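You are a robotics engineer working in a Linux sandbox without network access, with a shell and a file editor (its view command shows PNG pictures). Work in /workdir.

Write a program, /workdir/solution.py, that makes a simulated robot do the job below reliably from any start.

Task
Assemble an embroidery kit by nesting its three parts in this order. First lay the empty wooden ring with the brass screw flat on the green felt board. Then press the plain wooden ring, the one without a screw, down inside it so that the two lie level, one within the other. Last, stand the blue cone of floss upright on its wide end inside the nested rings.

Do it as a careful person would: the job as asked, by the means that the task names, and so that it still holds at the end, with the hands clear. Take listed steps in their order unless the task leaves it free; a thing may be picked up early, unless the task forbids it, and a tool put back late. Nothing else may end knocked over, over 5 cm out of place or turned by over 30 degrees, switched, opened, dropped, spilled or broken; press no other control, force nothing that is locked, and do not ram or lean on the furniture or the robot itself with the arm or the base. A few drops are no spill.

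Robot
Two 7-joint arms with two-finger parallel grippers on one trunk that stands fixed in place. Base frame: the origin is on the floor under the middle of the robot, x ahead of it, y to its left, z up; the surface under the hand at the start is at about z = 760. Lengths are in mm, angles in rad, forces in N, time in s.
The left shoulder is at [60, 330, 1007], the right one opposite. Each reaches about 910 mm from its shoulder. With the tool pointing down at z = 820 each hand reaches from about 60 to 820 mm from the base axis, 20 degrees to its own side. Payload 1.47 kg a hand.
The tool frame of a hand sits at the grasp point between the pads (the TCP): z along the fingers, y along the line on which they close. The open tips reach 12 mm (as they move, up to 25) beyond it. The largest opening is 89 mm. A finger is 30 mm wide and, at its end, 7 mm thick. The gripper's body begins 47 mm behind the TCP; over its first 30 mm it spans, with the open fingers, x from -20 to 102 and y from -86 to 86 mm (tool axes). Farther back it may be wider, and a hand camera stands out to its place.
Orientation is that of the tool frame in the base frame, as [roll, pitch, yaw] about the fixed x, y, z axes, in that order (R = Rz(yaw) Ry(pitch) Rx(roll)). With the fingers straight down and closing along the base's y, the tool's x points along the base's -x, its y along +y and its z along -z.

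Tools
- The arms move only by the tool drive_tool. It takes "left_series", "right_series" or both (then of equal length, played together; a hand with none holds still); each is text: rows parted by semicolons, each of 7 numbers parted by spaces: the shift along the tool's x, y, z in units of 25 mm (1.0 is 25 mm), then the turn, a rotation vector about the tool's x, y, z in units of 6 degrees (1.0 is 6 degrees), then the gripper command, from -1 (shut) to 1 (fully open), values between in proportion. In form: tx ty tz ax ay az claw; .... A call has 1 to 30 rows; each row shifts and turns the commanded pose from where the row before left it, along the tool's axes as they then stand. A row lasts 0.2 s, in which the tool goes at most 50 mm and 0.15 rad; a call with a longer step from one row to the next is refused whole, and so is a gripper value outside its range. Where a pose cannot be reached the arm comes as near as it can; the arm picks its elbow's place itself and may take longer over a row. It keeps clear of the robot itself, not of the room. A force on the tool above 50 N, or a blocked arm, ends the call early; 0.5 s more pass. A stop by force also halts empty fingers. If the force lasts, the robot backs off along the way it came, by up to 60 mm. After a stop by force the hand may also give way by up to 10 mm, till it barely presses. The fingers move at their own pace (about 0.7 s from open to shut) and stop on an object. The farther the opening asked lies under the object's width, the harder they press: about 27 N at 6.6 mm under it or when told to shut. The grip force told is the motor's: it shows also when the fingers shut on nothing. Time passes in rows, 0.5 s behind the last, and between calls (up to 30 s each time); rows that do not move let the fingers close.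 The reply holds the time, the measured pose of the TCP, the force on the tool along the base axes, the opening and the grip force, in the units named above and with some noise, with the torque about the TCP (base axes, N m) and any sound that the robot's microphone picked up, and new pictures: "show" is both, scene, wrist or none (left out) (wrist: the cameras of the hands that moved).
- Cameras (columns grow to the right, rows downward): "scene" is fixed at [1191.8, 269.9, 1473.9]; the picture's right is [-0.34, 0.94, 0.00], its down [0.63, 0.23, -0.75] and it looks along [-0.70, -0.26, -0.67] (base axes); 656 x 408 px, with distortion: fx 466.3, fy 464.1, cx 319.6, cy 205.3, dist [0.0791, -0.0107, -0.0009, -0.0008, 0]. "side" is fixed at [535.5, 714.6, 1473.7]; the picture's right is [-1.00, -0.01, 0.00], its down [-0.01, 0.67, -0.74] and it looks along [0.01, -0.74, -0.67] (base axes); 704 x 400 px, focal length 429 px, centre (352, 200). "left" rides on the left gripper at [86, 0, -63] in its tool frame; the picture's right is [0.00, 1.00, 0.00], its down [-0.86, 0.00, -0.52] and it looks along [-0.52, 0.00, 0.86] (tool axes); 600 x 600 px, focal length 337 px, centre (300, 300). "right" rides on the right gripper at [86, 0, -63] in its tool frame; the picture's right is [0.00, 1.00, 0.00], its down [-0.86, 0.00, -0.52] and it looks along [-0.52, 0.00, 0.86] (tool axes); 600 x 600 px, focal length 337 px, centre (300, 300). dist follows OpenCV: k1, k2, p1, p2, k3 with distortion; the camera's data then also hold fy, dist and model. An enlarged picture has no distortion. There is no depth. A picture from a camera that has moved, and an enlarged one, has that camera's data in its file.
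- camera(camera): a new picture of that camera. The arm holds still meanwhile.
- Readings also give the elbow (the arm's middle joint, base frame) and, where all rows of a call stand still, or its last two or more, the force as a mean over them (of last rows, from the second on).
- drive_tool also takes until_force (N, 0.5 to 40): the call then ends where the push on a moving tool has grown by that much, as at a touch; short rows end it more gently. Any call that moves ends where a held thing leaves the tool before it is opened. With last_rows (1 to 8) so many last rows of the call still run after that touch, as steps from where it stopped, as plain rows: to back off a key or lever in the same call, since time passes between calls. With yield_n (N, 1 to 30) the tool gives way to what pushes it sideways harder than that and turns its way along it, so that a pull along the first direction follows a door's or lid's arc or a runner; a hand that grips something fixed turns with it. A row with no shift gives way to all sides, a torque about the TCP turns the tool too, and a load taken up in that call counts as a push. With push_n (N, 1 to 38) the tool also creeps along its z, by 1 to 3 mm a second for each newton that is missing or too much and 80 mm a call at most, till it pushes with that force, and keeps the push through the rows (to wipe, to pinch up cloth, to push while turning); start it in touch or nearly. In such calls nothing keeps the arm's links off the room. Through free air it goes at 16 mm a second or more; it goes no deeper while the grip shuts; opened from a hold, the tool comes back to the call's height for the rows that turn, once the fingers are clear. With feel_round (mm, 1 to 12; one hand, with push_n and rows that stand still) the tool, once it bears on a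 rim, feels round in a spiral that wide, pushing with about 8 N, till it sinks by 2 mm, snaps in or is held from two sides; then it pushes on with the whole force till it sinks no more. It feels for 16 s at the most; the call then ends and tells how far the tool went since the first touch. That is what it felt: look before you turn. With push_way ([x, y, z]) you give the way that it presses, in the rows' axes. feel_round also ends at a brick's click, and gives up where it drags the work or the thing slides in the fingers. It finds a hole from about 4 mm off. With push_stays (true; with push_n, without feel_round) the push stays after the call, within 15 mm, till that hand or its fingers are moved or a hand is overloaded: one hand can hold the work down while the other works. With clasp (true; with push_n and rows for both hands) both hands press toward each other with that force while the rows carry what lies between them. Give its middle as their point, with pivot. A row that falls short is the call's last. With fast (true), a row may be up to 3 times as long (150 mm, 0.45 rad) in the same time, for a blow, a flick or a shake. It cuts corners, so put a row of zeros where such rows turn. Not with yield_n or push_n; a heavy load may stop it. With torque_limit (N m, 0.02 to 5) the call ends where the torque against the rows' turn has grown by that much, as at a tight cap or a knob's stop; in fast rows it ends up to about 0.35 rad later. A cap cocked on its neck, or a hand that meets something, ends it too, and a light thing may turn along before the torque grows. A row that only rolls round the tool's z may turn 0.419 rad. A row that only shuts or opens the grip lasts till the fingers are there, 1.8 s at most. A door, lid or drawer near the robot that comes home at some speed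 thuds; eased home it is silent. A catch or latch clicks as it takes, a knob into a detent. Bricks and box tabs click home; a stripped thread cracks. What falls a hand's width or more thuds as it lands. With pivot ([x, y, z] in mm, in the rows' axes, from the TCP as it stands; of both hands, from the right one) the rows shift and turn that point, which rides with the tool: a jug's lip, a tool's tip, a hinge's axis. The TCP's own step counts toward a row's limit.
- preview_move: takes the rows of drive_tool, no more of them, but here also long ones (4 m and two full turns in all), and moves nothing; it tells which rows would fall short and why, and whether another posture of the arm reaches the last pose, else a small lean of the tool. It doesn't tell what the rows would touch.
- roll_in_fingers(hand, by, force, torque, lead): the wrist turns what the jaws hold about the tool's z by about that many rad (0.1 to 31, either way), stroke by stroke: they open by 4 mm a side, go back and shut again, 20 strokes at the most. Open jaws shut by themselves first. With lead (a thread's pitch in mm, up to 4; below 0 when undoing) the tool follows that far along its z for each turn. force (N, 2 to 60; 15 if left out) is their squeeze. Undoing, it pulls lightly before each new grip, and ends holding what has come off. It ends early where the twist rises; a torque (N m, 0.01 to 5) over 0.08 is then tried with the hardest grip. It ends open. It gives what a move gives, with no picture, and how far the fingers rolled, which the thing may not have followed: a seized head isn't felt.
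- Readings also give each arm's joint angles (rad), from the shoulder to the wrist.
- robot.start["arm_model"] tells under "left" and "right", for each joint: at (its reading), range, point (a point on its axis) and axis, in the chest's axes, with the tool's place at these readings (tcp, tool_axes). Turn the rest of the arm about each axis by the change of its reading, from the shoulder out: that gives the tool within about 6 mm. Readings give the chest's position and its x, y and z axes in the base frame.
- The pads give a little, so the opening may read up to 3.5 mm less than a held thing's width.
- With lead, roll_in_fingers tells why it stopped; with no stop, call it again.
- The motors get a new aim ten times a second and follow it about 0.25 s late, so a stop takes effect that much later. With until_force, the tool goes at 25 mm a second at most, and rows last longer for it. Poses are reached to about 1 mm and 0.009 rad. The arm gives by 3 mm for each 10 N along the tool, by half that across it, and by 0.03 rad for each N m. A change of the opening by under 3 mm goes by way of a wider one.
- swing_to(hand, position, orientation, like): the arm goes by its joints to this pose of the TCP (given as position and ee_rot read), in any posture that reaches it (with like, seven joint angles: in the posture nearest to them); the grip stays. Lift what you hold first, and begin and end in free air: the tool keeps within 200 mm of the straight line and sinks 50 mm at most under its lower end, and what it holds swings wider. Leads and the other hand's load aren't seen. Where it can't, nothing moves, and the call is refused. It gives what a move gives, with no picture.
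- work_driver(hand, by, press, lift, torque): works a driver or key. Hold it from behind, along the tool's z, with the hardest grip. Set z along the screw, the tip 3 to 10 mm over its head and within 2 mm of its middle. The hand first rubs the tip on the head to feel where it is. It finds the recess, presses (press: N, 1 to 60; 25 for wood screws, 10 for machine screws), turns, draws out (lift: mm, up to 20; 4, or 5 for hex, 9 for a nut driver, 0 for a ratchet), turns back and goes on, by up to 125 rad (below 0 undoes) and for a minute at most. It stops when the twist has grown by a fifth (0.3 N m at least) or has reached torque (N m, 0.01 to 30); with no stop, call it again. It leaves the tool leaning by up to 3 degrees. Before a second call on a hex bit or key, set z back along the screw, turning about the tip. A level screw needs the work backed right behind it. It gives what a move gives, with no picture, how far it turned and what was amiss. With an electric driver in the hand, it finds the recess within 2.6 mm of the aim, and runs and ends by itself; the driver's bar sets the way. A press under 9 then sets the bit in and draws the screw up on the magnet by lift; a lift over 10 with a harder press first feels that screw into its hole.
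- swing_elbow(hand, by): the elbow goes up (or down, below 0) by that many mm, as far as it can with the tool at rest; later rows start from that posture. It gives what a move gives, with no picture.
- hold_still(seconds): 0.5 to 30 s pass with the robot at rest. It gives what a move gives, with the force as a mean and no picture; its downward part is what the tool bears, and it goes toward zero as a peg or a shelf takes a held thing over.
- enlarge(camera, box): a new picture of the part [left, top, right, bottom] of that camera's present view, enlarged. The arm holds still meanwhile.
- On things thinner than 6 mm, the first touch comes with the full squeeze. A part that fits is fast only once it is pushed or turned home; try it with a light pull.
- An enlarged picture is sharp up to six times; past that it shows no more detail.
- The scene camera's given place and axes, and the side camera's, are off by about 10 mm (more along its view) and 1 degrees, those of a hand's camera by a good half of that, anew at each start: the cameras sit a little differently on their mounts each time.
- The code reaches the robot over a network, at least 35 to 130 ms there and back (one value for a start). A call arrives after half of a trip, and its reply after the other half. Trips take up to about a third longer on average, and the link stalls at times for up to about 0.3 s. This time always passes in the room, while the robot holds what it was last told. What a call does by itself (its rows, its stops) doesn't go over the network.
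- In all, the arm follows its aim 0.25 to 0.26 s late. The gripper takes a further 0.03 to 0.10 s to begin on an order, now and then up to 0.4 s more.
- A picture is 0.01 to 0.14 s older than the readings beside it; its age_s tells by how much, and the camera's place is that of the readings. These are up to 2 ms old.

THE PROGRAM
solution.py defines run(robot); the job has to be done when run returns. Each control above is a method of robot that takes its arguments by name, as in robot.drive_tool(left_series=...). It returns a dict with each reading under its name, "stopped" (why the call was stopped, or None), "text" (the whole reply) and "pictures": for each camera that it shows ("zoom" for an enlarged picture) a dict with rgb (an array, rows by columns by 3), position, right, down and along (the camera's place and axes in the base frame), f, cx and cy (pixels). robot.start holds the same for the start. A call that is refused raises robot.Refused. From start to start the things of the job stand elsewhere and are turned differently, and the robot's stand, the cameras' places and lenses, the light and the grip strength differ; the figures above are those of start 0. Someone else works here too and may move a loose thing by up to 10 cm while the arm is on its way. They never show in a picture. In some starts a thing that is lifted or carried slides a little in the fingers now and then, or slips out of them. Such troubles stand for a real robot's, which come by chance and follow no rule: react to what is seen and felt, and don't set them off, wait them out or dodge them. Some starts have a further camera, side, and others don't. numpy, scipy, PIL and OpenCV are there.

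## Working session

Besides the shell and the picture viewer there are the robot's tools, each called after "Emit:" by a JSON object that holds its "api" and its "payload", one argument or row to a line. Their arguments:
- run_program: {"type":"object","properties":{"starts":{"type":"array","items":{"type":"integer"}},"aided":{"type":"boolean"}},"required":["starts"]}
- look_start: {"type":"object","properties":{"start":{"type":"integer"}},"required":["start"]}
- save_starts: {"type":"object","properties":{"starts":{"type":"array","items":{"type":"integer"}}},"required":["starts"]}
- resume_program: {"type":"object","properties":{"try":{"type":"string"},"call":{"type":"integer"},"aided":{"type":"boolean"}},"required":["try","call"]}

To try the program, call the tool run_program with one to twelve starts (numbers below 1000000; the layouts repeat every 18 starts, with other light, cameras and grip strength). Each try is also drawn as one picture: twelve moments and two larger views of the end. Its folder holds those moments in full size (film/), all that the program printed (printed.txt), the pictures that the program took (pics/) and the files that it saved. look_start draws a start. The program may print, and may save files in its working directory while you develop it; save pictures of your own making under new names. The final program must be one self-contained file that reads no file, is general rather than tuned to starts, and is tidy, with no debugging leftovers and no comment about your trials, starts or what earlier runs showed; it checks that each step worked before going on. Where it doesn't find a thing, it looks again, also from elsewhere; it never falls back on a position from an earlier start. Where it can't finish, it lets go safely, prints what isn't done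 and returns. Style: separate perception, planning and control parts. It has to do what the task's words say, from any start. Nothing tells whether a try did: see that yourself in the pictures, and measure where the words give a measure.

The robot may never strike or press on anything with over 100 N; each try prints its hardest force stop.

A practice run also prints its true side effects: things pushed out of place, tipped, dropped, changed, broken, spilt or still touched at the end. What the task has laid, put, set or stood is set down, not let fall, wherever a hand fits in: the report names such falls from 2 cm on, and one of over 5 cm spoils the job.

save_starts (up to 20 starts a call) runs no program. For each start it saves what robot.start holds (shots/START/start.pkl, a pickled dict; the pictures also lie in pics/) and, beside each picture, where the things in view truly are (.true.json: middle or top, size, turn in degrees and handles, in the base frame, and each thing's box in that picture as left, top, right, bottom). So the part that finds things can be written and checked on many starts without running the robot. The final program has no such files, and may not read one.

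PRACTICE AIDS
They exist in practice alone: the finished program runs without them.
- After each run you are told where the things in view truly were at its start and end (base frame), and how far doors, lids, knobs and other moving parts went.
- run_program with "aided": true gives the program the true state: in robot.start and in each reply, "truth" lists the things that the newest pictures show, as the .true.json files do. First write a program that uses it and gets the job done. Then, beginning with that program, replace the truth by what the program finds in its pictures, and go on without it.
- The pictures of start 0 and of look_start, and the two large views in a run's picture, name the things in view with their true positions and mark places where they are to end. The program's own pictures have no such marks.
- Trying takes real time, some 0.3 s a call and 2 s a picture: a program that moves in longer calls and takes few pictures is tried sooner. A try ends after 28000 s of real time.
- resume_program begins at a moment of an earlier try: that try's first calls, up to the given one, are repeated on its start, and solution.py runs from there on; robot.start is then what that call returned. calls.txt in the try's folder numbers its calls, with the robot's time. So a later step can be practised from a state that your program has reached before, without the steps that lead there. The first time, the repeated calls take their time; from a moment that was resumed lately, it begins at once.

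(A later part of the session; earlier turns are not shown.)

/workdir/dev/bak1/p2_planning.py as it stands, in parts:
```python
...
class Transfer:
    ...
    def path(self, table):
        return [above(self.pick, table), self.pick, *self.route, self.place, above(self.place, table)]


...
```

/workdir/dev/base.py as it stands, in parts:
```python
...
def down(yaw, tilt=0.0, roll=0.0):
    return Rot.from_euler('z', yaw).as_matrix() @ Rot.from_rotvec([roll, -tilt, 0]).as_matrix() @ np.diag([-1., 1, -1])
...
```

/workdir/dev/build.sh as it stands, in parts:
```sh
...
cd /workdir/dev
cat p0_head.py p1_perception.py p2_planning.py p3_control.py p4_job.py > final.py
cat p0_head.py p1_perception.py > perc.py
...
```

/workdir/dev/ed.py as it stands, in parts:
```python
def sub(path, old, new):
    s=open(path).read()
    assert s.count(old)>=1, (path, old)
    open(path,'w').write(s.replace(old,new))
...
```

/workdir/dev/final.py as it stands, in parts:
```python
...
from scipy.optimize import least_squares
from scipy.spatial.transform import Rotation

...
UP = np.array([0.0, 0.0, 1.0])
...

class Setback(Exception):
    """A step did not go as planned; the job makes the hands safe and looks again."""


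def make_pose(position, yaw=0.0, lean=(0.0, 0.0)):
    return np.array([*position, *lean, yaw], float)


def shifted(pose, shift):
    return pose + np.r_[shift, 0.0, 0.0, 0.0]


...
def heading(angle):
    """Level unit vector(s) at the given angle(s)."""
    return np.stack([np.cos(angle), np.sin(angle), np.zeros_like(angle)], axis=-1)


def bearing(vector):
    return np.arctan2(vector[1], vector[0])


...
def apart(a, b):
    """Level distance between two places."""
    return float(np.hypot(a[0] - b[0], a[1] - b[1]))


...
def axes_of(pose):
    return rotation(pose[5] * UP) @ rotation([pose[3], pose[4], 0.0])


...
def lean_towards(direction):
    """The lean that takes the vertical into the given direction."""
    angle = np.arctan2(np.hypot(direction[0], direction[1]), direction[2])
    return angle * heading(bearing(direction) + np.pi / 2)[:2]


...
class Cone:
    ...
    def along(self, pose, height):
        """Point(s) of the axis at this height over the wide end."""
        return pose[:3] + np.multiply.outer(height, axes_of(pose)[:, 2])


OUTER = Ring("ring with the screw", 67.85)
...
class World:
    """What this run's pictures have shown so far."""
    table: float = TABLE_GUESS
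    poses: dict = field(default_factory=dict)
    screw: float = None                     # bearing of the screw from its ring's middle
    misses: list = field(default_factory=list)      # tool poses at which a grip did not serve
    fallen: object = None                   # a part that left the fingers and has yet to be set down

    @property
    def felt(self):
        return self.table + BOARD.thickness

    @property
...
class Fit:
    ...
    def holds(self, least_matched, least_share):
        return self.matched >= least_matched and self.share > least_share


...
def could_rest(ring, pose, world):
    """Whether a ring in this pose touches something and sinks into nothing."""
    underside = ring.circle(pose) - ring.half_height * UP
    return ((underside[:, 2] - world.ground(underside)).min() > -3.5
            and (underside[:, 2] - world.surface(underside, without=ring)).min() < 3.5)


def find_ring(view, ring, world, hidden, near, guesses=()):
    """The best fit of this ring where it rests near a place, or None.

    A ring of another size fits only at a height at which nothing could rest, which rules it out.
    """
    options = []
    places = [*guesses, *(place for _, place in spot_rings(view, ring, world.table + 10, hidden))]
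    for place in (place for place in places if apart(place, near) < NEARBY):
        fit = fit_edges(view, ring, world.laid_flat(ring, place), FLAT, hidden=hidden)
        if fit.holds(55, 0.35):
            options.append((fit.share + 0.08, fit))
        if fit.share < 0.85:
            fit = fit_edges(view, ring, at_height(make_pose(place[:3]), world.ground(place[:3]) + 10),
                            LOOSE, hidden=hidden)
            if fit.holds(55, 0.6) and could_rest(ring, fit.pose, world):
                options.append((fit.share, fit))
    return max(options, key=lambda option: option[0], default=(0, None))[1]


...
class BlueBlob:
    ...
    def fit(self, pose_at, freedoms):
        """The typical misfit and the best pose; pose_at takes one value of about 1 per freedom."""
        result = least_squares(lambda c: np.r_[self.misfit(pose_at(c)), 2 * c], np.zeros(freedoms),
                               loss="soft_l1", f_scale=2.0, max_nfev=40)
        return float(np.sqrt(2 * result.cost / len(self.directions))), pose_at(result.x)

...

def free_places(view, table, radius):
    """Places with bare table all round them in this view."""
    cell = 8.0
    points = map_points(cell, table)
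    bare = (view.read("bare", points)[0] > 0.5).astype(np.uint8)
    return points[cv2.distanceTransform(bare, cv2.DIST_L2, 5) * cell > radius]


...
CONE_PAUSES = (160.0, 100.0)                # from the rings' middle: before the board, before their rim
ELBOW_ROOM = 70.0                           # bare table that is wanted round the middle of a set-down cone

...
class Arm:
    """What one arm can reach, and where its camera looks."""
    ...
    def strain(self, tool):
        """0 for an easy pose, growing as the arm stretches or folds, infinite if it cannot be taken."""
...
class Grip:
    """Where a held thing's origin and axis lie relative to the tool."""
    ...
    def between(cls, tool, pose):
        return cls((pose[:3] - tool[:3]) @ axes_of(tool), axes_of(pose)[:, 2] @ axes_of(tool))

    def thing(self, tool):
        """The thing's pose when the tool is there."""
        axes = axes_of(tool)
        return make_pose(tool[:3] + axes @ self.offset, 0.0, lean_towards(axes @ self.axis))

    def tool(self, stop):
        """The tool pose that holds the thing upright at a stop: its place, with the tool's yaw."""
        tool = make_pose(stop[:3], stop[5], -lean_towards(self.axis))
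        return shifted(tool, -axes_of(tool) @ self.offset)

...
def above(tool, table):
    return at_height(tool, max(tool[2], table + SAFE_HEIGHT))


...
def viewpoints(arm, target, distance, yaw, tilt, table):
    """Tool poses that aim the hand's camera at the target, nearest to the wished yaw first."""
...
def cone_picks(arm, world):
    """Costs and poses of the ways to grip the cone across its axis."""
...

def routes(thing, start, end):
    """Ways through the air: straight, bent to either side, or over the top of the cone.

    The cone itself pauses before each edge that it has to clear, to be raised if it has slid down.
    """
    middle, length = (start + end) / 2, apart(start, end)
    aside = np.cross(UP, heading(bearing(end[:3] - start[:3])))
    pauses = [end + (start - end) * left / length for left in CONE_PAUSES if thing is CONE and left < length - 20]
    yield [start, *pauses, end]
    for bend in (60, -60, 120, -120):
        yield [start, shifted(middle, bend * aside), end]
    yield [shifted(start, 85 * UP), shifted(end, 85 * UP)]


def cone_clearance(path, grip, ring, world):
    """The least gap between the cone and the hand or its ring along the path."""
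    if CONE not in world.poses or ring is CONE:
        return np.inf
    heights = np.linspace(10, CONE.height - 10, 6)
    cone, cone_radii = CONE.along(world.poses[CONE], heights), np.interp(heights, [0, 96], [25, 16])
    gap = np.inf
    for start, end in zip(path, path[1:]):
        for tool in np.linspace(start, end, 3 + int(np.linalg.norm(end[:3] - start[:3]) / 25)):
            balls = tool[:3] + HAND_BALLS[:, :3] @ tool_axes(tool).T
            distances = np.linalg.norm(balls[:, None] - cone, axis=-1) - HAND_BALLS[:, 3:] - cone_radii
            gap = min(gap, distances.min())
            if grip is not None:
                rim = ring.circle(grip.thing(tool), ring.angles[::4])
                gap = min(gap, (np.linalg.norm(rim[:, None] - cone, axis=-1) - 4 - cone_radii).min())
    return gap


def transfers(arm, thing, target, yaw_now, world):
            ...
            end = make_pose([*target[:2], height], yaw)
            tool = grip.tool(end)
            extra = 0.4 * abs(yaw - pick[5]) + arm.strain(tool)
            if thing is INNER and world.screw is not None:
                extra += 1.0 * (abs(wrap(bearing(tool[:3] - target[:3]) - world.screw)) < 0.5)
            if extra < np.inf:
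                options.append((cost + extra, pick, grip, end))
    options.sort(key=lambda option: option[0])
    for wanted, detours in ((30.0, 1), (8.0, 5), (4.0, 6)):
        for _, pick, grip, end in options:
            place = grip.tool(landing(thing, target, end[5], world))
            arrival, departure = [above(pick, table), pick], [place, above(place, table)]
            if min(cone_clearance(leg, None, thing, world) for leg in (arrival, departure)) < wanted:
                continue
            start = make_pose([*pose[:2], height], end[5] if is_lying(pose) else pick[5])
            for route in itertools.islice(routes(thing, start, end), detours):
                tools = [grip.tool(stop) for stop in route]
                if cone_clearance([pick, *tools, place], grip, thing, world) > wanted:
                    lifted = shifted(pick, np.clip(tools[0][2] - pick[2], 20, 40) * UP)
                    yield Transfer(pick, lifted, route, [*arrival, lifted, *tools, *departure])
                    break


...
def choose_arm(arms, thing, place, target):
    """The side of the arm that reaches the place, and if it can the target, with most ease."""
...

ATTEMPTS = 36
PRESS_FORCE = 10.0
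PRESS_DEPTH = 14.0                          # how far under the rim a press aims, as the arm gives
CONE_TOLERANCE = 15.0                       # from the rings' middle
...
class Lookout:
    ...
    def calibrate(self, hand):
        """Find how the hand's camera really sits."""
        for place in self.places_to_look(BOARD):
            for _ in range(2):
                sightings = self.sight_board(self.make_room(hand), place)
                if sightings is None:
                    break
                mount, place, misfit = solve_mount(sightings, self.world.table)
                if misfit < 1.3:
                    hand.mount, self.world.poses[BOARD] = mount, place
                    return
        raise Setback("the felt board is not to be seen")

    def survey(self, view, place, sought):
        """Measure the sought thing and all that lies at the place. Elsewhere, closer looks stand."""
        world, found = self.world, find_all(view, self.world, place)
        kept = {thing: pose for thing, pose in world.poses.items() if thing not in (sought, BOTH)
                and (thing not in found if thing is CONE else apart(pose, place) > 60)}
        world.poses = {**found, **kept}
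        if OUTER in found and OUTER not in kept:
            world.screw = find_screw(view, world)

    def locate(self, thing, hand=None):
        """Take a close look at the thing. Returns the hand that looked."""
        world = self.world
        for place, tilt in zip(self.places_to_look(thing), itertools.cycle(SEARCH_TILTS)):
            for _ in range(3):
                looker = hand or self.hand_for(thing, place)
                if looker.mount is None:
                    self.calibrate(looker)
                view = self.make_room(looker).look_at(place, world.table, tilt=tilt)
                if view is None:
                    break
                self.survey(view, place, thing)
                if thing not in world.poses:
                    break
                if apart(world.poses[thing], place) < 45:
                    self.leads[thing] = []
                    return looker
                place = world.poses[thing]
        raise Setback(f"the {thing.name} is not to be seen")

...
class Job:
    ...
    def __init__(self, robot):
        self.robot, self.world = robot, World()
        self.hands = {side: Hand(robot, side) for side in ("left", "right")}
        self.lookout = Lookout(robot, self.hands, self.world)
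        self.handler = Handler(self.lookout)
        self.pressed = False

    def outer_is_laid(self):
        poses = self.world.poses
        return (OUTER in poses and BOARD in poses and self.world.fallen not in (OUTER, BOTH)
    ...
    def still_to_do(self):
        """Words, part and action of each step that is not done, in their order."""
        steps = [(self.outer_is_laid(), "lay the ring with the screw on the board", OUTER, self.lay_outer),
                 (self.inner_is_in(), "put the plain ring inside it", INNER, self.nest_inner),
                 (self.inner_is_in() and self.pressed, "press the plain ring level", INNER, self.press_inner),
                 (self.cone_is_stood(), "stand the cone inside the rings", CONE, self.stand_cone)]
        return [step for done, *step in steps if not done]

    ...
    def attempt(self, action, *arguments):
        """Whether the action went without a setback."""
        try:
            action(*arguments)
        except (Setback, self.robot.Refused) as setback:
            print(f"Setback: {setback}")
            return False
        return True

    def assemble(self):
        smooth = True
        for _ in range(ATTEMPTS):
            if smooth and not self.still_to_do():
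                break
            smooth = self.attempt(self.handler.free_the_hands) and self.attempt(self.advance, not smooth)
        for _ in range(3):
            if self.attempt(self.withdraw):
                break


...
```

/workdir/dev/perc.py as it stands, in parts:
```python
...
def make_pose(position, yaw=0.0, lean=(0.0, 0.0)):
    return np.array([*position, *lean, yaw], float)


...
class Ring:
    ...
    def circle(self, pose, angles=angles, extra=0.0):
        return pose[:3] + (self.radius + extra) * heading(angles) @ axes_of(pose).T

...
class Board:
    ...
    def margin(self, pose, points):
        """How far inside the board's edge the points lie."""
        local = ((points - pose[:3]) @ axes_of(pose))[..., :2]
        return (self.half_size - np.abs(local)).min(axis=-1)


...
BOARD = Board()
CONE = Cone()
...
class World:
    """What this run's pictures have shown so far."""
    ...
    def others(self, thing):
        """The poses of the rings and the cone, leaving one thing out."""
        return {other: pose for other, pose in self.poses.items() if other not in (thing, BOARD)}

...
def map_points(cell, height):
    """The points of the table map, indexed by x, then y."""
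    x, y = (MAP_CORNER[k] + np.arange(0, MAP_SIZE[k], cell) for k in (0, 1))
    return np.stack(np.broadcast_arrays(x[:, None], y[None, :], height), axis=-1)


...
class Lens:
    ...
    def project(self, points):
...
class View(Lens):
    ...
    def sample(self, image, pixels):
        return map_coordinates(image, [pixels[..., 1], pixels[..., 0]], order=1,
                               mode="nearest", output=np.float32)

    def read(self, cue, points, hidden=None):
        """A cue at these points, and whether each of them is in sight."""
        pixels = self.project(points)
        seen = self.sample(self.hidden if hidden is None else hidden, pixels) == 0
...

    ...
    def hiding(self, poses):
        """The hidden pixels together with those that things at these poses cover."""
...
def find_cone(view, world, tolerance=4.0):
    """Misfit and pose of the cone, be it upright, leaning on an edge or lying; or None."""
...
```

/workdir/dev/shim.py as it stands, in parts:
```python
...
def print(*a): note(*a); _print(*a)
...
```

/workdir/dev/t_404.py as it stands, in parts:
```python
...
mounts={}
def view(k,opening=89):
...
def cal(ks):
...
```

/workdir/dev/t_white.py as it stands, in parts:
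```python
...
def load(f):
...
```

View /tmp/sheet.png

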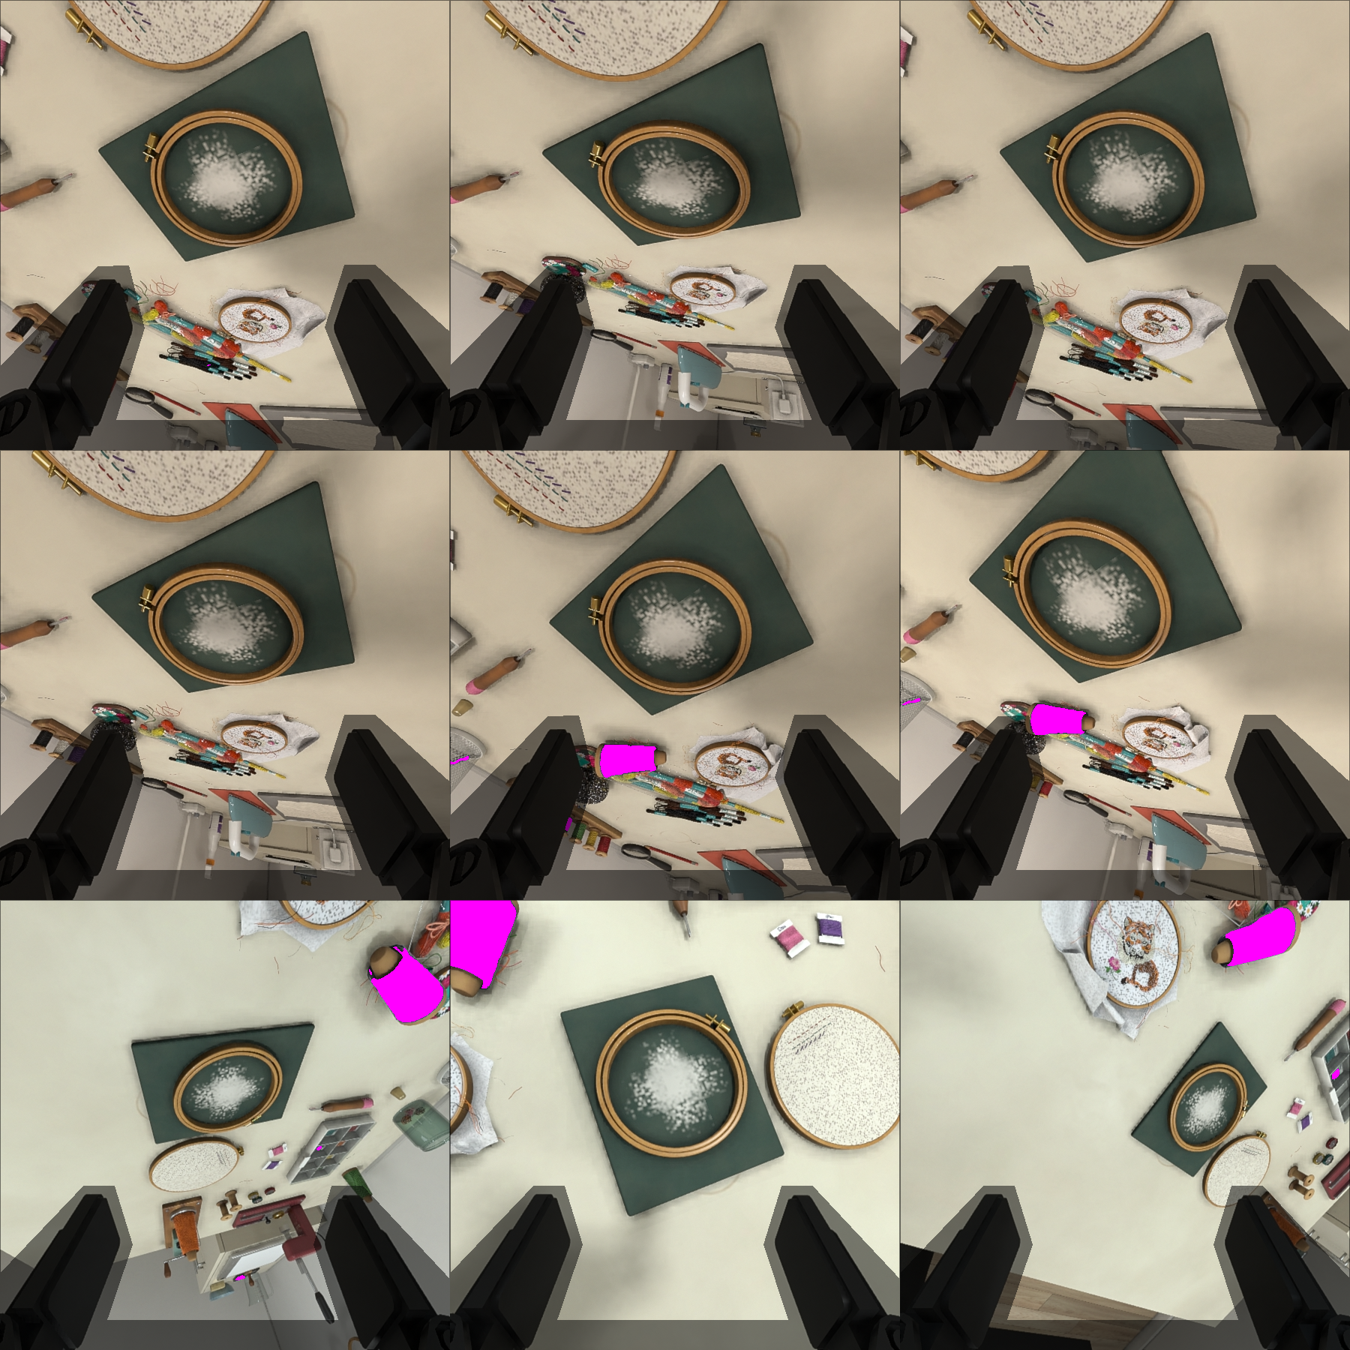

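```bash
cd /workdir/runs; grep -l "blue cone has left" */printed.txt | while read f; do d=$(dirname $f); echo "== $d: $(grep -c 'cone has left' $f) slips; $(tail -1 $f | cut -c1-60); inj=$(grep -c injected $f)"; if [ -f $d/notes.txt ]; then grep -n -B4 -A4 "cone has left" $d/notes.txt | cut -c1-230 | head -24; fi; done 2>&1 | head -150; ls | wc -l
```

```text
== 012_start12: 1 slips; The kit is assembled.; inj=0
31-[104] lower left False [704.5 294.7 825.3] tips 812.8
32-[105] open_to left 40.4
33-[107] check_grip (705.0 295.7 792.4 s0.002) off [-18.86  -0.   -64.37] axis [0.3  0.   0.95] gap 40.4
34-[109] STOPPED stopped in row 19 (left hand): the held thing left the tool; the commanded pose is now the measured one
35:[109] Setback: the blue cone has left the fingers
36-[114] survey felt  ['felt (510.2 -57.0 759.9 s0.000)', 'ring (510.7 -56.8 773.3 s0.011)', 'plain(510.1 -56.2 774.1 s0.007)'] screw 342 {'B': [510, -58, 764], 'I': [510, -57, 773], 'O': [511, -57, 768], 'C': [592, 90, 808]}
37-[117] survey blue  ['felt (510.2 -57.0 759.9 s0.000)', 'ring (510.7 -56.8 773.3 s0.011)', 'plain(510.1 -56.2 774.1 s0.007)'] screw 342 {'B': [510, -58, 764], 'I': [510, -57, 773], 'O': [511, -57, 768], 'C': [592, 90, 808]}
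38-[123] survey blue  ['felt (510.2 -57.0 759.9 s0.000)', 'blue (591.3 89.1 759.9 s0.000)', 'ring (510.7 -56.8 773.3 s0.011)', 'plain(510.1 -56.2 774.1 s0.007)'] screw 342 {'B': [510, -58, 764], 'I': [510, -57, 773], 'O': [511, -5
39-[126] survey blue  ['felt (510.2 -57.0 759.9 s0.000)', 'blue (591.6 87.3 759.9 s0.000)', 'ring (510.7 -56.8 773.3 s0.011)', 'plain(510.1 -56.2 774.1 s0.007)'] screw 342 {'B': [510, -58, 764], 'I': [510, -57, 773], 'O': [511, -5
== 012_start3: 1 slips; The kit is assembled.; inj=0
31-[104] lower left False [663.5 313.3 825.3] tips 812.9
32-[105] open_to left 41.0
33-[107] check_grip (664.3 311.3 793.6 s0.004) off [-18.07   0.48 -64.03] axis [0.29 0.01 0.96] gap 41.0
34-[110] STOPPED stopped in row 13 (left hand): the held thing left the tool; the commanded pose is now the measured one
35:[110] Setback: the blue cone has left the fingers
36-[115] survey felt  ['felt (446.4 -215.9 760.0 s0.000)', 'ring (446.6 -216.3 773.4 s0.010)', 'plain(445.6 -215.6 774.1 s0.005)'] screw 244 {'B': [447, -216, 764], 'I': [446, -216, 773], 'O': [447, -216, 768], 'C': [510, -60, 808
37-[118] survey blue  ['felt (446.4 -215.9 760.0 s0.000)', 'ring (446.6 -216.3 773.4 s0.010)', 'plain(445.6 -215.6 774.1 s0.005)'] screw 244 {'B': [447, -216, 764], 'I': [446, -216, 773], 'O': [447, -216, 768], 'C': [510, -60, 808
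38-[124] survey blue  ['blue (510.5 -58.9 760.0 s0.000)', 'felt (446.4 -215.9 760.0 s0.000)', 'ring (446.6 -216.3 773.4 s0.010)', 'plain(445.6 -215.6 774.1 s0.005)'] screw 244 {'B': [447, -216, 764], 'I': [446, -216, 773], 'O': [4
39-[127] survey blue  ['felt (446.4 -215.9 760.0 s0.000)', 'blue (510.3 -55.6 760.0 s0.000)', 'ring (446.6 -216.3 773.4 s0.010)', 'plain(445.6 -215.6 774.1 s0.005)'] screw 244 {'B': [447, -216, 764], 'I': [446, -216, 773], 'O': [4
== 019_start108: 1 slips; The kit is assembled.; inj=0
== 021_start124: 1 slips; The kit is assembled.; inj=0
34-[120] lower left False [779.5 400.4 823.8] tips 811.3
35-[121] open_to left 40.7
36-[123] check_grip (776.6 397.0 772.6 s0.016) off [-42.31  -1.05 -76.68] axis [0.45 0.01 0.89] gap 36.8
37-[126] STOPPED stopped in row 21 (left hand): the held thing left the tool; the commanded pose is now the measured one
38:[126] Setback: the blue cone has left the fingers
39-[131] survey felt  ['felt (558.1 -63.4 759.9 s0.000)', 'ring (558.0 -63.7 774.4 s0.007)', 'plain(557.3 -63.4 774.5 s0.003)'] screw 8 {'B': [559, -63, 764], 'I': [558, -64, 773], 'O': [558, -64, 768], 'C': [653, 136, 808]}
40-[135] survey blue  ['felt (558.1 -63.4 759.9 s0.000)', 'blue (653.2 133.7 759.9 s0.000)', 'ring (558.0 -63.7 774.4 s0.007)', 'plain(557.3 -63.4 774.5 s0.003)'] screw 8 {'B': [559, -63, 764], 'I': [558, -64, 773], 'O': [558, -64
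41-[138] survey blue  ['blue (652.4 134.9 759.9 s0.000)', 'felt (558.1 -63.4 759.9 s0.000)', 'ring (558.0 -63.7 774.4 s0.007)', 'plain(557.3 -63.4 774.5 s0.003)'] screw 8 {'B': [559, -63, 764], 'I': [558, -64, 773], 'O': [558, -64
42-[141] survey blue  ['blue (652.6 134.8 759.9 s0.000)', 'felt (558.1 -63.4 759.9 s0.000)', 'ring (558.0 -63.7 774.4 s0.007)', 'plain(557.3 -63.4 774.5 s0.003)'] screw 8 {'B': [559, -63, 764], 'I': [558, -64, 773], 'O': [558, -64
== 023_start12: 1 slips; The kit is assembled.; inj=2
59-[181] lower left False [706.4 295.5 824.1] tips 811.7
60-[182] open_to left 40.4
61-[184] check_grip (706.4 294.6 796.4 s0.000) off [-19.14  -0.07 -61.23] axis [ 0.3  -0.    0.95] gap 40.4
62-[186] STOPPED stopped in row 16 (left hand): the held thing left the tool; the commanded pose is now the measured one
63:[186] Setback: the blue cone has left the fingers
64-[191] survey felt  ['felt (510.2 -57.1 760.1 s0.000)', 'ring (509.9 -58.2 773.6 s0.011)', 'plain(509.5 -57.5 774.5 s0.007)'] screw 354 {'B': [510, -58, 764], 'I': [509, -59, 773], 'O': [510, -59, 768], 'C': [624, 149, 808]}
65-[195] survey blue  ['felt (510.2 -57.1 760.1 s0.000)', 'blue (623.1 147.4 760.1 s0.000)', 'ring (509.9 -58.2 773.6 s0.011)', 'plain(509.5 -57.5 774.5 s0.007)'] screw 354 {'B': [510, -58, 764], 'I': [509, -59, 773], 'O': [510, -
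66-[198] survey blue  ['blue (624.0 147.6 760.1 s0.000)', 'felt (510.2 -57.1 760.1 s0.000)', 'ring (509.9 -58.2 773.6 s0.011)', 'plain(509.5 -57.5 774.5 s0.007)'] screw 354 {'B': [510, -58, 764], 'I': [509, -59, 773], 'O': [510, -
67-[201] survey blue  ['blue (624.1 147.7 760.1 s0.000)', 'felt (510.2 -57.1 760.1 s0.000)', 'ring (509.9 -58.2 773.6 s0.011)', 'plain(509.5 -57.5 774.5 s0.007)'] screw 354 {'B': [510, -58, 764], 'I': [509, -59, 773], 'O': [510, -
== 024_start207: 1 slips; The kit is assembled.; inj=0
== 024_start208: 2 slips; The kit is assembled.; inj=0
== 025_start211: 1 slips; The kit is assembled.; inj=0
== 025_start216: 1 slips; The kit is assembled.; inj=0
== 026_start3: 2 slips; The kit is assembled.; inj=2
48-[150] lower left False [664.  312.1 823.8] tips 811.4
49-[151] open_to left 41.2
50-[153] check_grip (665.2 312.7 795.9 s0.000) off [-18.49   1.11 -62.16] axis [ 0.3  -0.    0.96] gap 41.2
51-[155] STOPPED stopped in row 16 (left hand): the held thing left the tool; the commanded pose is now the measured one
52:[155] Setback: the blue cone has left the fingers
53-[160] survey felt  ['felt (446.7 -216.0 760.0 s0.000)', 'ring (448.0 -215.5 773.6 s0.010)', 'plain(447.2 -214.8 774.2 s0.007)'] screw 244 {}
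54-[163] survey blue  ['blue (598.5 139.6 760.0 s0.000)', 'felt (446.7 -216.0 760.0 s0.000)', 'ring (448.0 -215.5 773.6 s0.010)', 'plain(447.2 -214.8 774.2 s0.007)'] screw 244 {}
55-[167] survey blue  ['blue (593.8 141.4 760.0 s0.000)', 'felt (446.7 -216.0 760.0 s0.000)', 'ring (448.0 -215.5 773.6 s0.010)', 'plain(447.2 -214.8 774.2 s0.007)'] screw 244 {}
56-[170] survey blue  ['blue (593.9 141.5 760.0 s0.000)', 'felt (446.7 -216.0 760.0 s0.000)', 'ring (448.0 -215.5 773.6 s0.010)', 'plain(447.2 -214.8 774.2 s0.007)'] screw 244 {}
--
58-[175] lower left False [593.2 142.6 825.7] tips 813.2
59-[176] open_to left 40.9
60-[178] check_grip (594.4 142.1 792.5 s0.002) off [-19.36   0.75 -63.69] axis [0.29 0.   0.96] gap 40.9
61-[180] STOPPED stopped in row 11 (left hand): the held thing left the tool; the commanded pose is now the measured one
62:[180] Setback: the blue cone has left the fingers
63-[185] survey felt  ['felt (446.8 -215.9 760.0 s0.000)', 'ring (448.1 -215.4 773.6 s0.009)', 'plain(447.3 -214.6 774.3 s0.007)'] screw 242 {}
64-[188] survey blue  ['blue (572.5 76.8 760.0 s0.000)', 'felt (446.8 -215.9 760.0 s0.000)', 'ring (448.1 -215.4 773.6 s0.009)', 'plain(447.3 -214.6 774.3 s0.007)'] screw 242 {}
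65-[191] survey blue  ['blue (566.9 78.8 760.0 s0.000)', 'felt (446.8 -215.9 760.0 s0.000)', 'ring (448.1 -215.4 773.6 s0.009)', 'plain(447.3 -214.6 774.3 s0.007)'] screw 242 {}
66-[194] survey blue  ['blue (566.8 78.9 760.0 s0.000)', 'felt (446.8 -215.9 760.0 s0.000)', 'ring (448.1 -215.4 773.6 s0.009)', 'plain(447.3 -214.6 774.3 s0.007)'] screw 242 {}
== 038_start404: 1 slips; Not done, or not seen to be done: lay the ring with the scre; inj=0
127
```

```bash
cd /workdir/dev; cat > t_404c.py <<'EOF'
from t_404 import *
mounts['right']=cal([24,29,37])[0]; mounts['left']=cal([278,281,284])[0]
w=World(760.0,{})
c=find_cone(view(251),w)[1]; print(c)
ims=[]
for k in (228,238,251,268,308,312):
    v=view(k); P=map_points(2.0,760)[80:400,240:600]
    px=v.project(P); im=np.dstack([v.sample(v.picture['rgb'][...,j].astype(np.float32),px) for j in range(3)]).astype(np.uint8)
    bare,seen=v.read('bare',P); im[~seen]=0; im=np.ascontiguousarray(im)
    f=lambda p:(int((p[1]-P[0,0,1])/2),int((p[0]-P[0,0,0])/2))
    cv2.line(im,f(c),f([763,-125]),(255,0,0),1); cv2.circle(im,f(c),12,(255,0,0),1)
    cv2.putText(im,str(k),(5,20),0,0.6,(255,0,0),2)
    ims.append(cv2.resize(im,None,fx=1.3,fy=1.3))
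Image.fromarray(np.vstack([np.hstack(ims[i:i+3]) for i in range(0,6,3)])).save('/tmp/sheet.png')
EOF
python3 t_404c.py
```

```text
[665.19 231.33 760.     0.     0.     0.  ]
```

View /tmp/sheet.png

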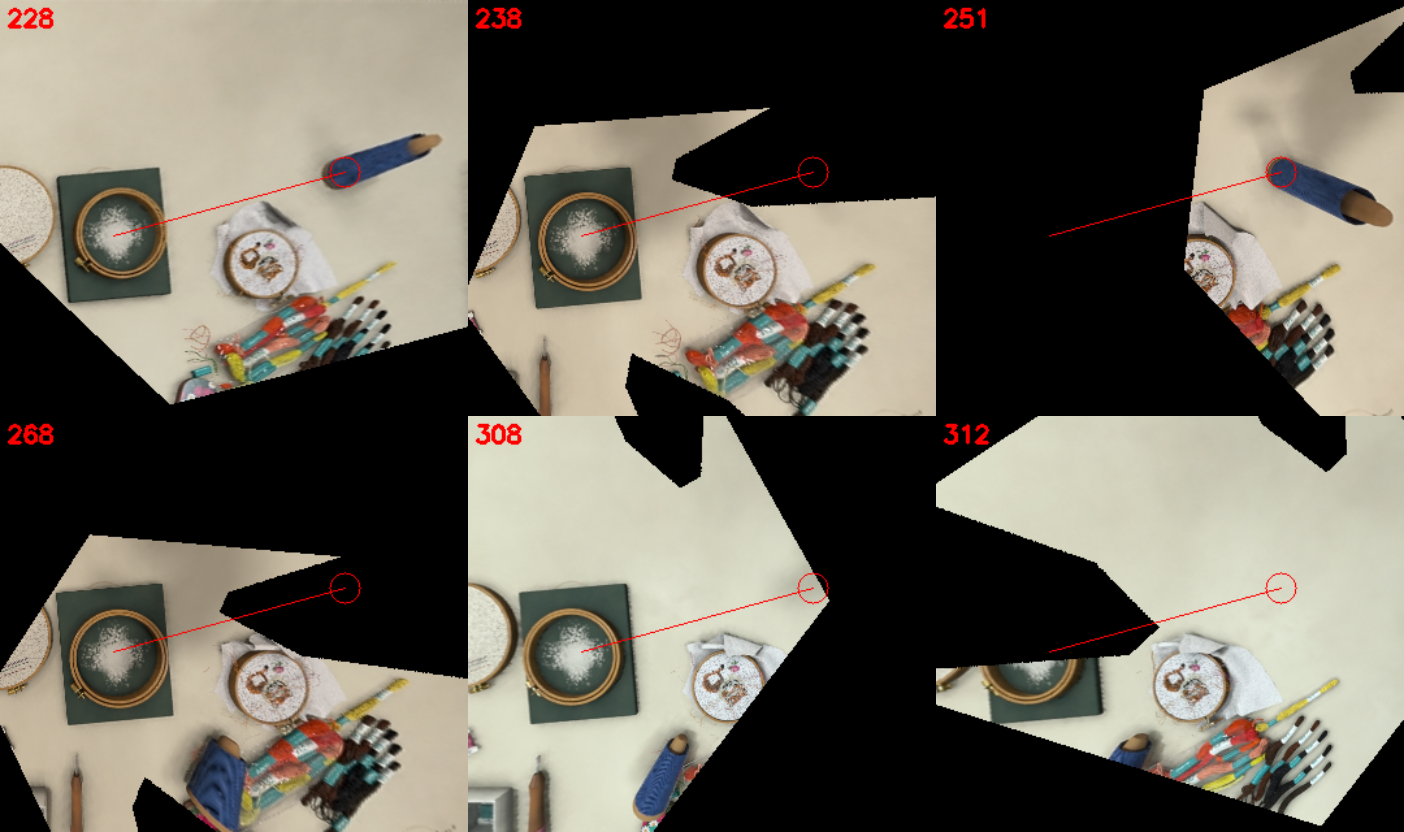

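```bash
cd /workdir/dev; ls ../runs/*/log.pkl | tail -30 | tr '\n' ' '; cat ed.py; cat > t_room.py <<'EOF'
from t_404 import *
mounts['right']=cal([24,29,37])[0]; mounts['left']=cal([278,281,284])[0]
board=make_pose([763,-126,760],1.66)
cell=6.0
P=map_points(cell,760.0)
tot=np.zeros(P.shape[:2]); cnt=tot.copy(); ims=[]
for k in (226,248,251,308):
    v=view(k); w=World(760.0,{BOARD:board,CONE:make_pose([665,231,760])})
    bare,seen=v.read('bare',P,v.hiding(w.others(None)))
    cl=seen&(bare<0.5)&(BOARD.margin(board,P)<-12)
    room=np.minimum(cv2.distanceTransform((~cl).astype(np.uint8),cv2.DIST_L2,5)*cell,130)
    tot+=seen*room; cnt+=seen
    im=np.dstack([room*1.9]*3).astype(np.uint8); im[~seen]=(0,0,120); im[cl]=(255,0,0); ims.append(im)
    ims.append(np.dstack([v.sample(v.picture['rgb'][...,j].astype(np.float32),v.project(P))*seen for j in range(3)]).astype(np.uint8))
Image.fromarray(np.vstack([np.hstack(ims[i:i+2]) for i in range(0,8,2)])).resize((1300,1340),0).save('/tmp/sheet.png')
EOF
python3 t_room.py
```

```text
../runs/023_start16/log.pkl ../runs/023_start3/log.pkl ../runs/023_start8/log.pkl ../runs/026_start0/log.pkl ../runs/026_start11/log.pkl ../runs/026_start14/log.pkl ../runs/026_start16/log.pkl ../runs/026_start3/log.pkl ../runs/026_start7/log.pkl ../runs/034_start1037/log.pkl ../runs/034_start1041/log.pkl ../runs/034_start1079/log.pkl ../runs/034_start1081/log.pkl ../runs/034_start1091/log.pkl ../runs/034_start1095/log.pkl ../runs/034_start19/log.pkl ../runs/034_start303/log.pkl ../runs/035_start1005/log.pkl ../runs/035_start1014/log.pkl ../runs/035_start1033/log.pkl ../runs/035_start1044/log.pkl ../runs/035_start1059/log.pkl ../runs/035_start1064/log.pkl ../runs/035_start1095/log.pkl ../runs/035_start1098/log.pkl ../runs/036_start1005/log.pkl ../runs/037_start1037/log.pkl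 ../runs/037_start1041/log.pkl ../runs/037_start1079/log.pkl ../runs/037_start19/log.pkl def sub(path, old, new):
    s=open(path).read()
    assert s.count(old)>=1, (path, old)
    open(path,'w').write(s.replace(old,new))
def between(path, a, b, new):
    s=open(path).read()
    i=s.index(a); j=s.index(b,i)
    open(path,'w').write(s[:i]+new+s[j:])
```

View /tmp/sheet.png

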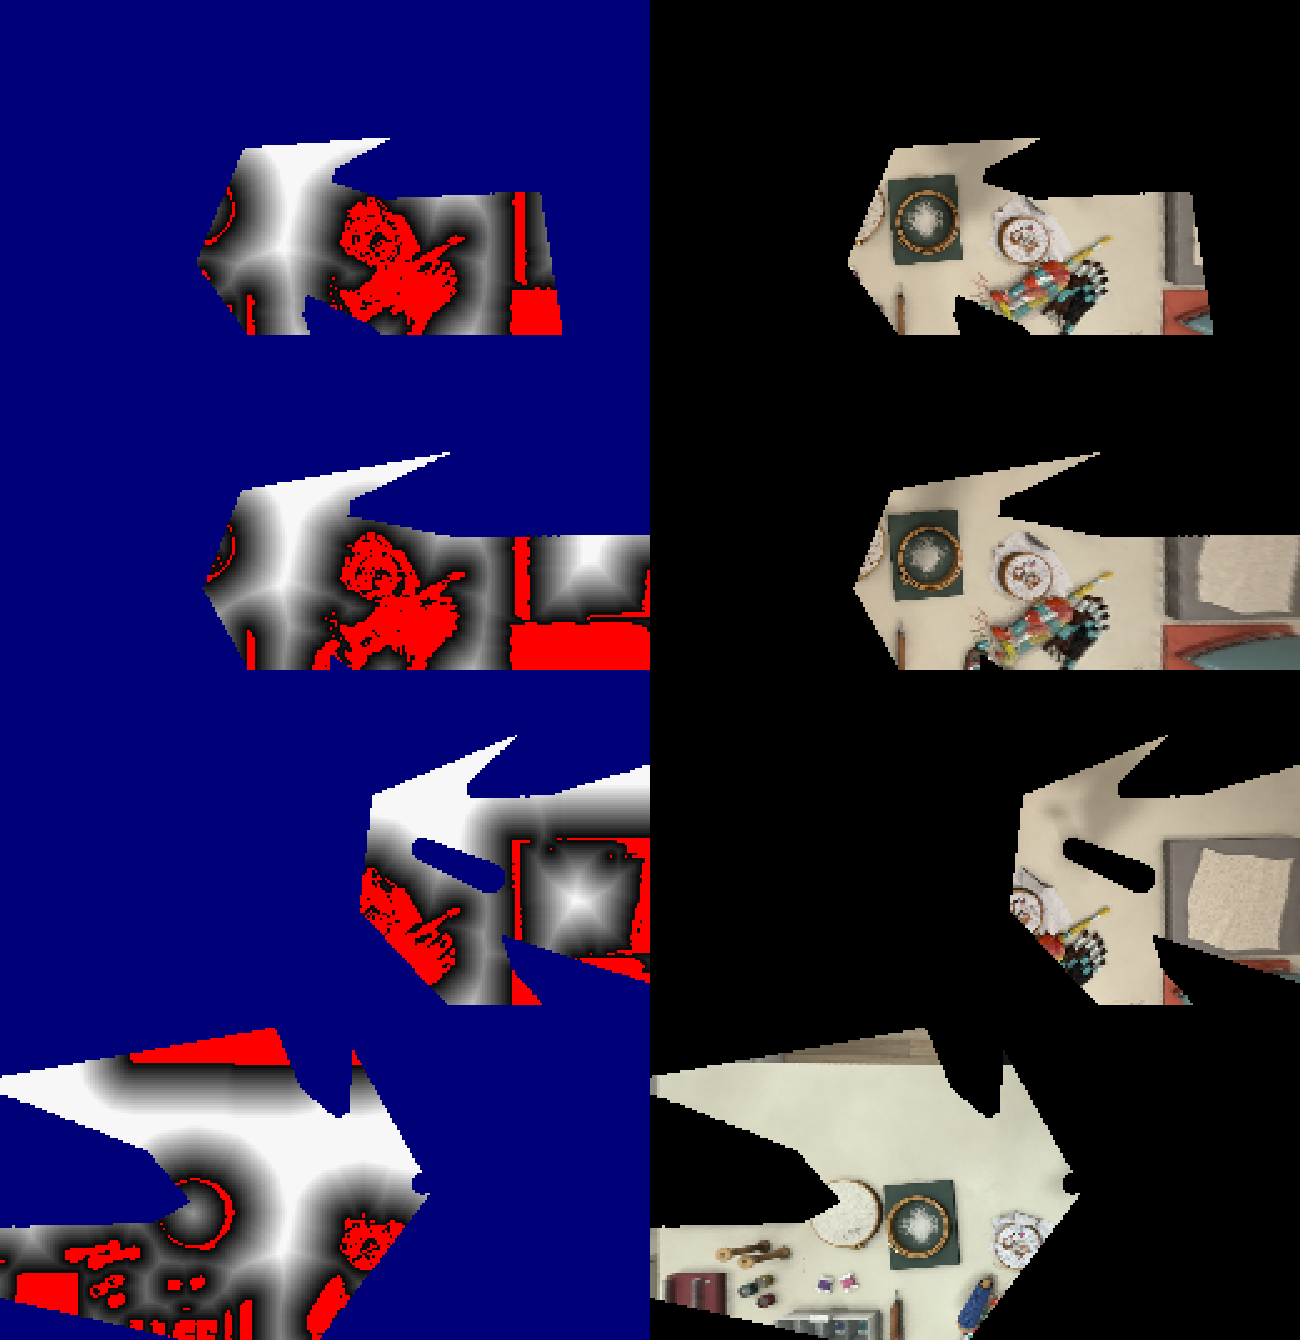

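```bash
cd /workdir/dev; mkdir -p bak3; cp p?_*.py bak3/; cat > e3.py <<'EOF'
from ed import *
sub('p0_head.py','''    screw: float = None ''','''    clutter: np.ndarray = field(default_factory=lambda: np.zeros((0, 3)))   # points that are not bare table
    screw: float = None ''')
sub('p0_head.py','''class Setback(Exception):
    """A step did not go as planned; the job makes the hands safe and looks again."""
''','''class Setback(Exception):
    """A step did not go as planned; the job makes the hands safe and looks again."""


class Lost(Setback):
    """A search of the whole table came to nothing."""
''')
sub('p1_perception.py','''    A ring of another size fits only at a height at which nothing could rest, which rules it out.
''','''    A ring of another size fits only at a height at which nothing could rest, which rules it out.
    A short arc fits any ring at some slant, so a slanted ring has to be mostly in the picture.
''')
sub('p1_perception.py','''            if fit.holds(55, 0.6) and could_rest(ring, fit.pose, world):
''','''            in_picture = view.read("wood", ring.circle(fit.pose))[1].mean()
            if fit.holds(55, 0.6) and in_picture > 0.7 and could_rest(ring, fit.pose, world):
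''')
sub('p1_perception.py','''def free_places(view''','''def find_clutter(view, world):
    """The points of the table that are neither bare nor under the kit. Unseen ones stay as they were."""
    hidden = view.hiding(world.others(None))
    points = map_points(6.0, world.table).reshape(-1, 3)
    bare, seen = view.read("bare", points, hidden)
    points = np.vstack([points[seen & (bare < 0.5)], world.clutter[~view.read("bare", world.clutter, hidden)[1]]])
    return points[BOARD.margin(world.poses[BOARD], points) < -12] if BOARD in world.poses else points


def free_places(view''')
between('p2_planning.py','def routes(','def cone_clearance','''def bent_way(start, end, bend):
    """The corners of a way whose middle lies this far to the left of the straight line."""
    left = np.cross(UP, heading(bearing(end[:3] - start[:3])))
    return [start, shifted((start + end) / 2, bend * left), end] if bend else [start, end]


def ranked_bends(thing, start, end, world):
    """The bends that a way may have, those that keep the thing clear of clutter first."""
    nearest = KDTree(world.clutter[:, :2])

    def cost(bend):
        way = bent_way(make_pose(start[:3]), make_pose(end[:3]), bend)
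        points = np.vstack([np.linspace(a, b, 20)[:, :2] for a, b in zip(way, way[1:])])
        return np.maximum(thing.radius + CLUTTER_GAP - nearest.query(points)[0], 0).mean() + 0.04 * abs(bend)

    return sorted(BENDS, key=cost)


def routes(thing, start, end, bends):
    """Ways through the air: with each of the bends, and lastly over the top of the cone.

    The cone itself pauses before each edge that it has to clear, to be raised if it has slid down.
    """
    for bend in bends:
        way = bent_way(start, end, bend)[:-1]
        length = apart(way[-1], end)
        pauses = [left for left in CONE_PAUSES if thing is CONE and left < length - 20]
        yield [*way, *(end + (way[-1] - end) * left / length for left in pauses), end]
    yield [shifted(start, 85 * UP), shifted(end, 85 * UP)]


''')
sub('p2_planning.py','''    for wanted, detours in ((30.0, 1), (8.0, 5), (4.0, 6)):''','''    bends = ranked_bends(thing, pose, target, world)
    for wanted, detours in ((30.0, 2), (8.0, len(bends)), (4.0, None)):''')
sub('p2_planning.py','routes(thing, start, end), detours','routes(thing, start, end, bends), detours')
sub('p2_planning.py','''                if cone_clearance([pick, *tools, place], grip, thing, world) > wanted:
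''','''                if (max(map(arm.strain, tools)) < np.inf
                        and cone_clearance([pick, *tools, place], grip, thing, world) > wanted):
''')
sub('p2_planning.py','''ELBOW_ROOM = ''','''BENDS = (0.0, 60.0, -60.0, 120.0, -120.0)
CLUTTER_GAP = 45.0                          # that is wanted beside a carried thing
ELBOW_ROOM = ''')
sub('p0_head.py','from scipy.spatial.transform','from scipy.spatial import KDTree\nfrom scipy.spatial.transform')
sub('p4_job.py','''        if OUTER in found and OUTER not in kept:''','''        world.clutter = find_clutter(view, world)
        if OUTER in found and OUTER not in kept:''')
sub('p4_job.py','raise Setback("the felt board is not to be seen")','raise Lost("the felt board is not to be seen within reach")')
sub('p4_job.py','raise Setback(f"the {thing.name} is not to be seen")','raise Lost(f"the {thing.name} is not to be seen within reach")')
sub('p4_job.py','ATTEMPTS = 36\n','ATTEMPTS = 36\nVAIN_SEARCHES = 4\n')
sub('p4_job.py','''        self.pressed = False

    def outer_is_laid''','''        self.pressed = False
        self.vain_searches = 0

    def outer_is_laid''')
sub('p4_job.py','''            print(f"Setback: {setback}")
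''','''            print(f"Setback: {setback}")
            self.vain_searches += isinstance(setback, Lost)
''')
sub('p4_job.py','''            if smooth and not self.still_to_do():''','''            if (smooth and not self.still_to_do()) or self.vain_searches == VAIN_SEARCHES:''')
EOF
python3 e3.py; ./build.sh shim.py; awk 'length>115' final.py; python3 t_404b.py | grep -E "^---|^\{" | cut -c1-330
python3 -c "
from scipy.spatial import KDTree; import numpy as np, scipy; print(scipy.__version__, KDTree(np.zeros((0,2))).query(np.zeros((3,2))))"
```

```text
--- 226
{'felt board': array([ 763.01, -126.3 ,  760.  ,    0.  ,    0.  ,    1.66]), 'ring with the screw': array([ 764.74, -124.58,  773.21,   -0.01,    0.01,    0.  ]), 'plain ring': array([ 763.24, -125.4 ,  773.6 ,   -0.  ,    0.  ,    0.  ])}
--- 232
{'felt board': array([ 763.21, -125.61,  760.  ,    0.  ,    0.  ,    1.66]), 'ring with the screw': array([ 764.8 , -124.82,  773.19,    0.  ,    0.  ,    0.  ]), 'plain ring': array([ 763.71, -125.22,  773.55,    0.  ,    0.  ,    0.  ])}
--- 238
{'felt board': array([ 763.38, -126.38,  760.  ,    0.  ,    0.  ,    1.66]), 'ring with the screw': array([ 765.1 , -124.64,  772.91,   -0.01,    0.01,    0.  ]), 'plain ring': array([ 763.58, -125.57,  773.54,   -0.01,    0.01,    0.  ])}
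--- 248
{'felt board': array([ 763.34, -125.6 ,  760.  ,    0.  ,    0.  ,    1.66]), 'ring with the screw': array([ 764.94, -124.81,  773.08,    0.  ,    0.  ,    0.  ]), 'plain ring': array([ 763.92, -125.11,  773.27,    0.  ,    0.  ,    0.  ])}
--- 268
{'felt board': array([ 763.29, -126.75,  760.  ,    0.  ,    0.  ,    1.66]), 'ring with the screw': array([ 765.19, -125.07,  773.05,   -0.01,    0.01,    0.  ]), 'plain ring': array([ 763.63, -125.67,  773.38,   -0.  ,    0.01,    0.  ])}
--- 272
{'felt board': array([ 763.82, -126.2 ,  760.  ,    0.  ,    0.  ,    1.66]), 'ring with the screw': array([ 765.11, -125.07,  772.66,    0.  ,    0.  ,    0.  ]), 'plain ring': array([ 763.76, -125.21,  773.  ,    0.  ,    0.01,    0.  ])}
--- 278
{'felt board': array([ 763.88, -125.73,  760.  ,    0.  ,    0.  ,    1.66]), 'ring with the screw': array([ 765.07, -123.9 ,  773.01,   -0.  ,   -0.  ,    0.  ]), 'plain ring': array([ 763.83, -123.54,  773.31,   -0.  ,   -0.  ,    0.  ])}
--- 281
{'felt board': array([ 764.19, -125.72,  760.  ,    0.  ,    0.  ,    1.66]), 'ring with the screw': array([ 765.56, -124.75,  773.4 ,   -0.  ,    0.  ,    0.  ]), 'plain ring': array([ 764.32, -124.85,  773.87,    0.  ,    0.01,    0.  ])}
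--- 308
{'felt board': array([ 763.24, -126.93,  760.  ,    0.  ,    0.  ,    1.66])}
1.16.1 (array([inf, inf, inf]), array([0, 0, 0]))
```

```bash
cd /workdir/dev; cat > t_lying.py <<'EOF'
import sys; sys.path.insert(0,'/workdir/dev')
import pickle, numpy as np, glob
from final import *
start=pickle.load(open('/workdir/shots/1005/start.pkl','rb'))
arms={s:Arm(start,s) for s in('left','right')}
a=arms['left']; print(a.shoulder,a.length,a.wrist_back,a.wrist_aside,a.yaw_window, arms['right'].yaw_window)
board=make_pose([560,-100,760])
def ok(arm,w,target):
    pose=w.poses[CONE]
    for cost,pick in cone_picks(arm,w):
        g=Grip.between(pick,pose)
        if arm.strain(pick)==np.inf or arm.strain(above(pick,760))==np.inf or not -0.75 < -lean_towards(g.axis)[1] < 1.35: continue
        for yaw in arm.yaws(target):
            if arm.strain(g.tool(make_pose([*target[:2],768],yaw)))<np.inf and arm.strain(g.tool(make_pose([*pose[:2],796],yaw)))<np.inf: return True
    return False
def grab(arm,w):
    pose=w.poses[CONE]
    low,high=arm.yaws(pose,margin=0.1)[[0,-1]]
    yaws = bearing(axes_of(pose)[:, 2]) + np.pi * np.arange(-4, 5)
    for yaw in yaws[(low<yaws)&(yaws<high)]:
        for tilt in (-1,-.6,-.3,0,.3,.6,.72):
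            for roll in (0,.35,-.35):
                t=make_pose(CONE.along(pose,52.),yaw,(roll,-tilt))
                if arm.strain(t)<np.inf and arm.strain(above(t,760))<np.inf: return True
    return False
for y in (0,-150,-300,300):
  print('y',y)
  for x in range(400,901,50):
    row='';row2=''
    for yaw in np.arange(16)*np.pi/8:
        pose=make_pose(np.r_[x,y,785]-48*heading(yaw),yaw,(0,CONE.lying_lean))
        w=World(760.,{BOARD:board,CONE:pose})
        s=choose_arm(list(arms.values()),CONE,pose,board); o='left' if s=='right' else 'right'
        row+='#' if ok(arms[s],w,board) else 'h' if ok(arms[s],w,np.r_[480,0,760.]) else 'o' if ok(arms[o],w,board) else 'g' if grab(arms[s],w) or grab(arms[o],w) else '.'
    print(x,row,s,len(viewpoints(arms[s],np.r_[x,y,760.],250,0,0,760)))
EOF
python3 t_lying.py
```

```text
[  59.966  329.888 1007.1  ] 648.8389661075742 246.98990375413422 76.21826820258987 [-5.80492162  0.30373838] [-6.18197799 -0.07331799]
y 0
400 ################ right 104
450 ################ right 104
500 ################ right 104
550 ################ right 104
600 gooo############ right 104
650 gggoo#######oogg right 104
700 ggggoo#####ooggg left 76
750 ggggooo###oooggg left 76
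800 gggggoo###gogggg left 48
850 g.g...ggg.g...g. left 46
900 ................ left 20
y -150
400 ################ right 104
450 ################ right 104
500 ################ right 104
550 ################ right 104
600 ################ right 104
650 ggg############# right 104
700 gggg##########gg right 104
750 gggggg#######ggg right 76
800 gggggg######gggg right 76
850 gggg..g####g..gg right 48
900 .......gg.g..... right 38
y -300
400 ################ right 104
450 ################ right 104
500 ################ right 104
550 ################ right 104
600 ################ right 104
650 ################ right 104
700 ggg###########gg right 104
750 gggg#########ggg right 91
800 ggggg#######gggg right 76
850 gggg.g#####g.ggg right 48
900 .gg...ggggg...gg right 48
y 300
400 ################ left 104
450 ################ left 104
500 ################ left 104
550 ################ left 104
600 ################ left 104
650 #############hh# left 104
700 ggg##########hgg left 104
750 gggg########hggg left 91
800 ggggg#######gggg left 76
850 gggg.g#####g.ggg left 48
900 ggg...ggggg...gg left 48
```

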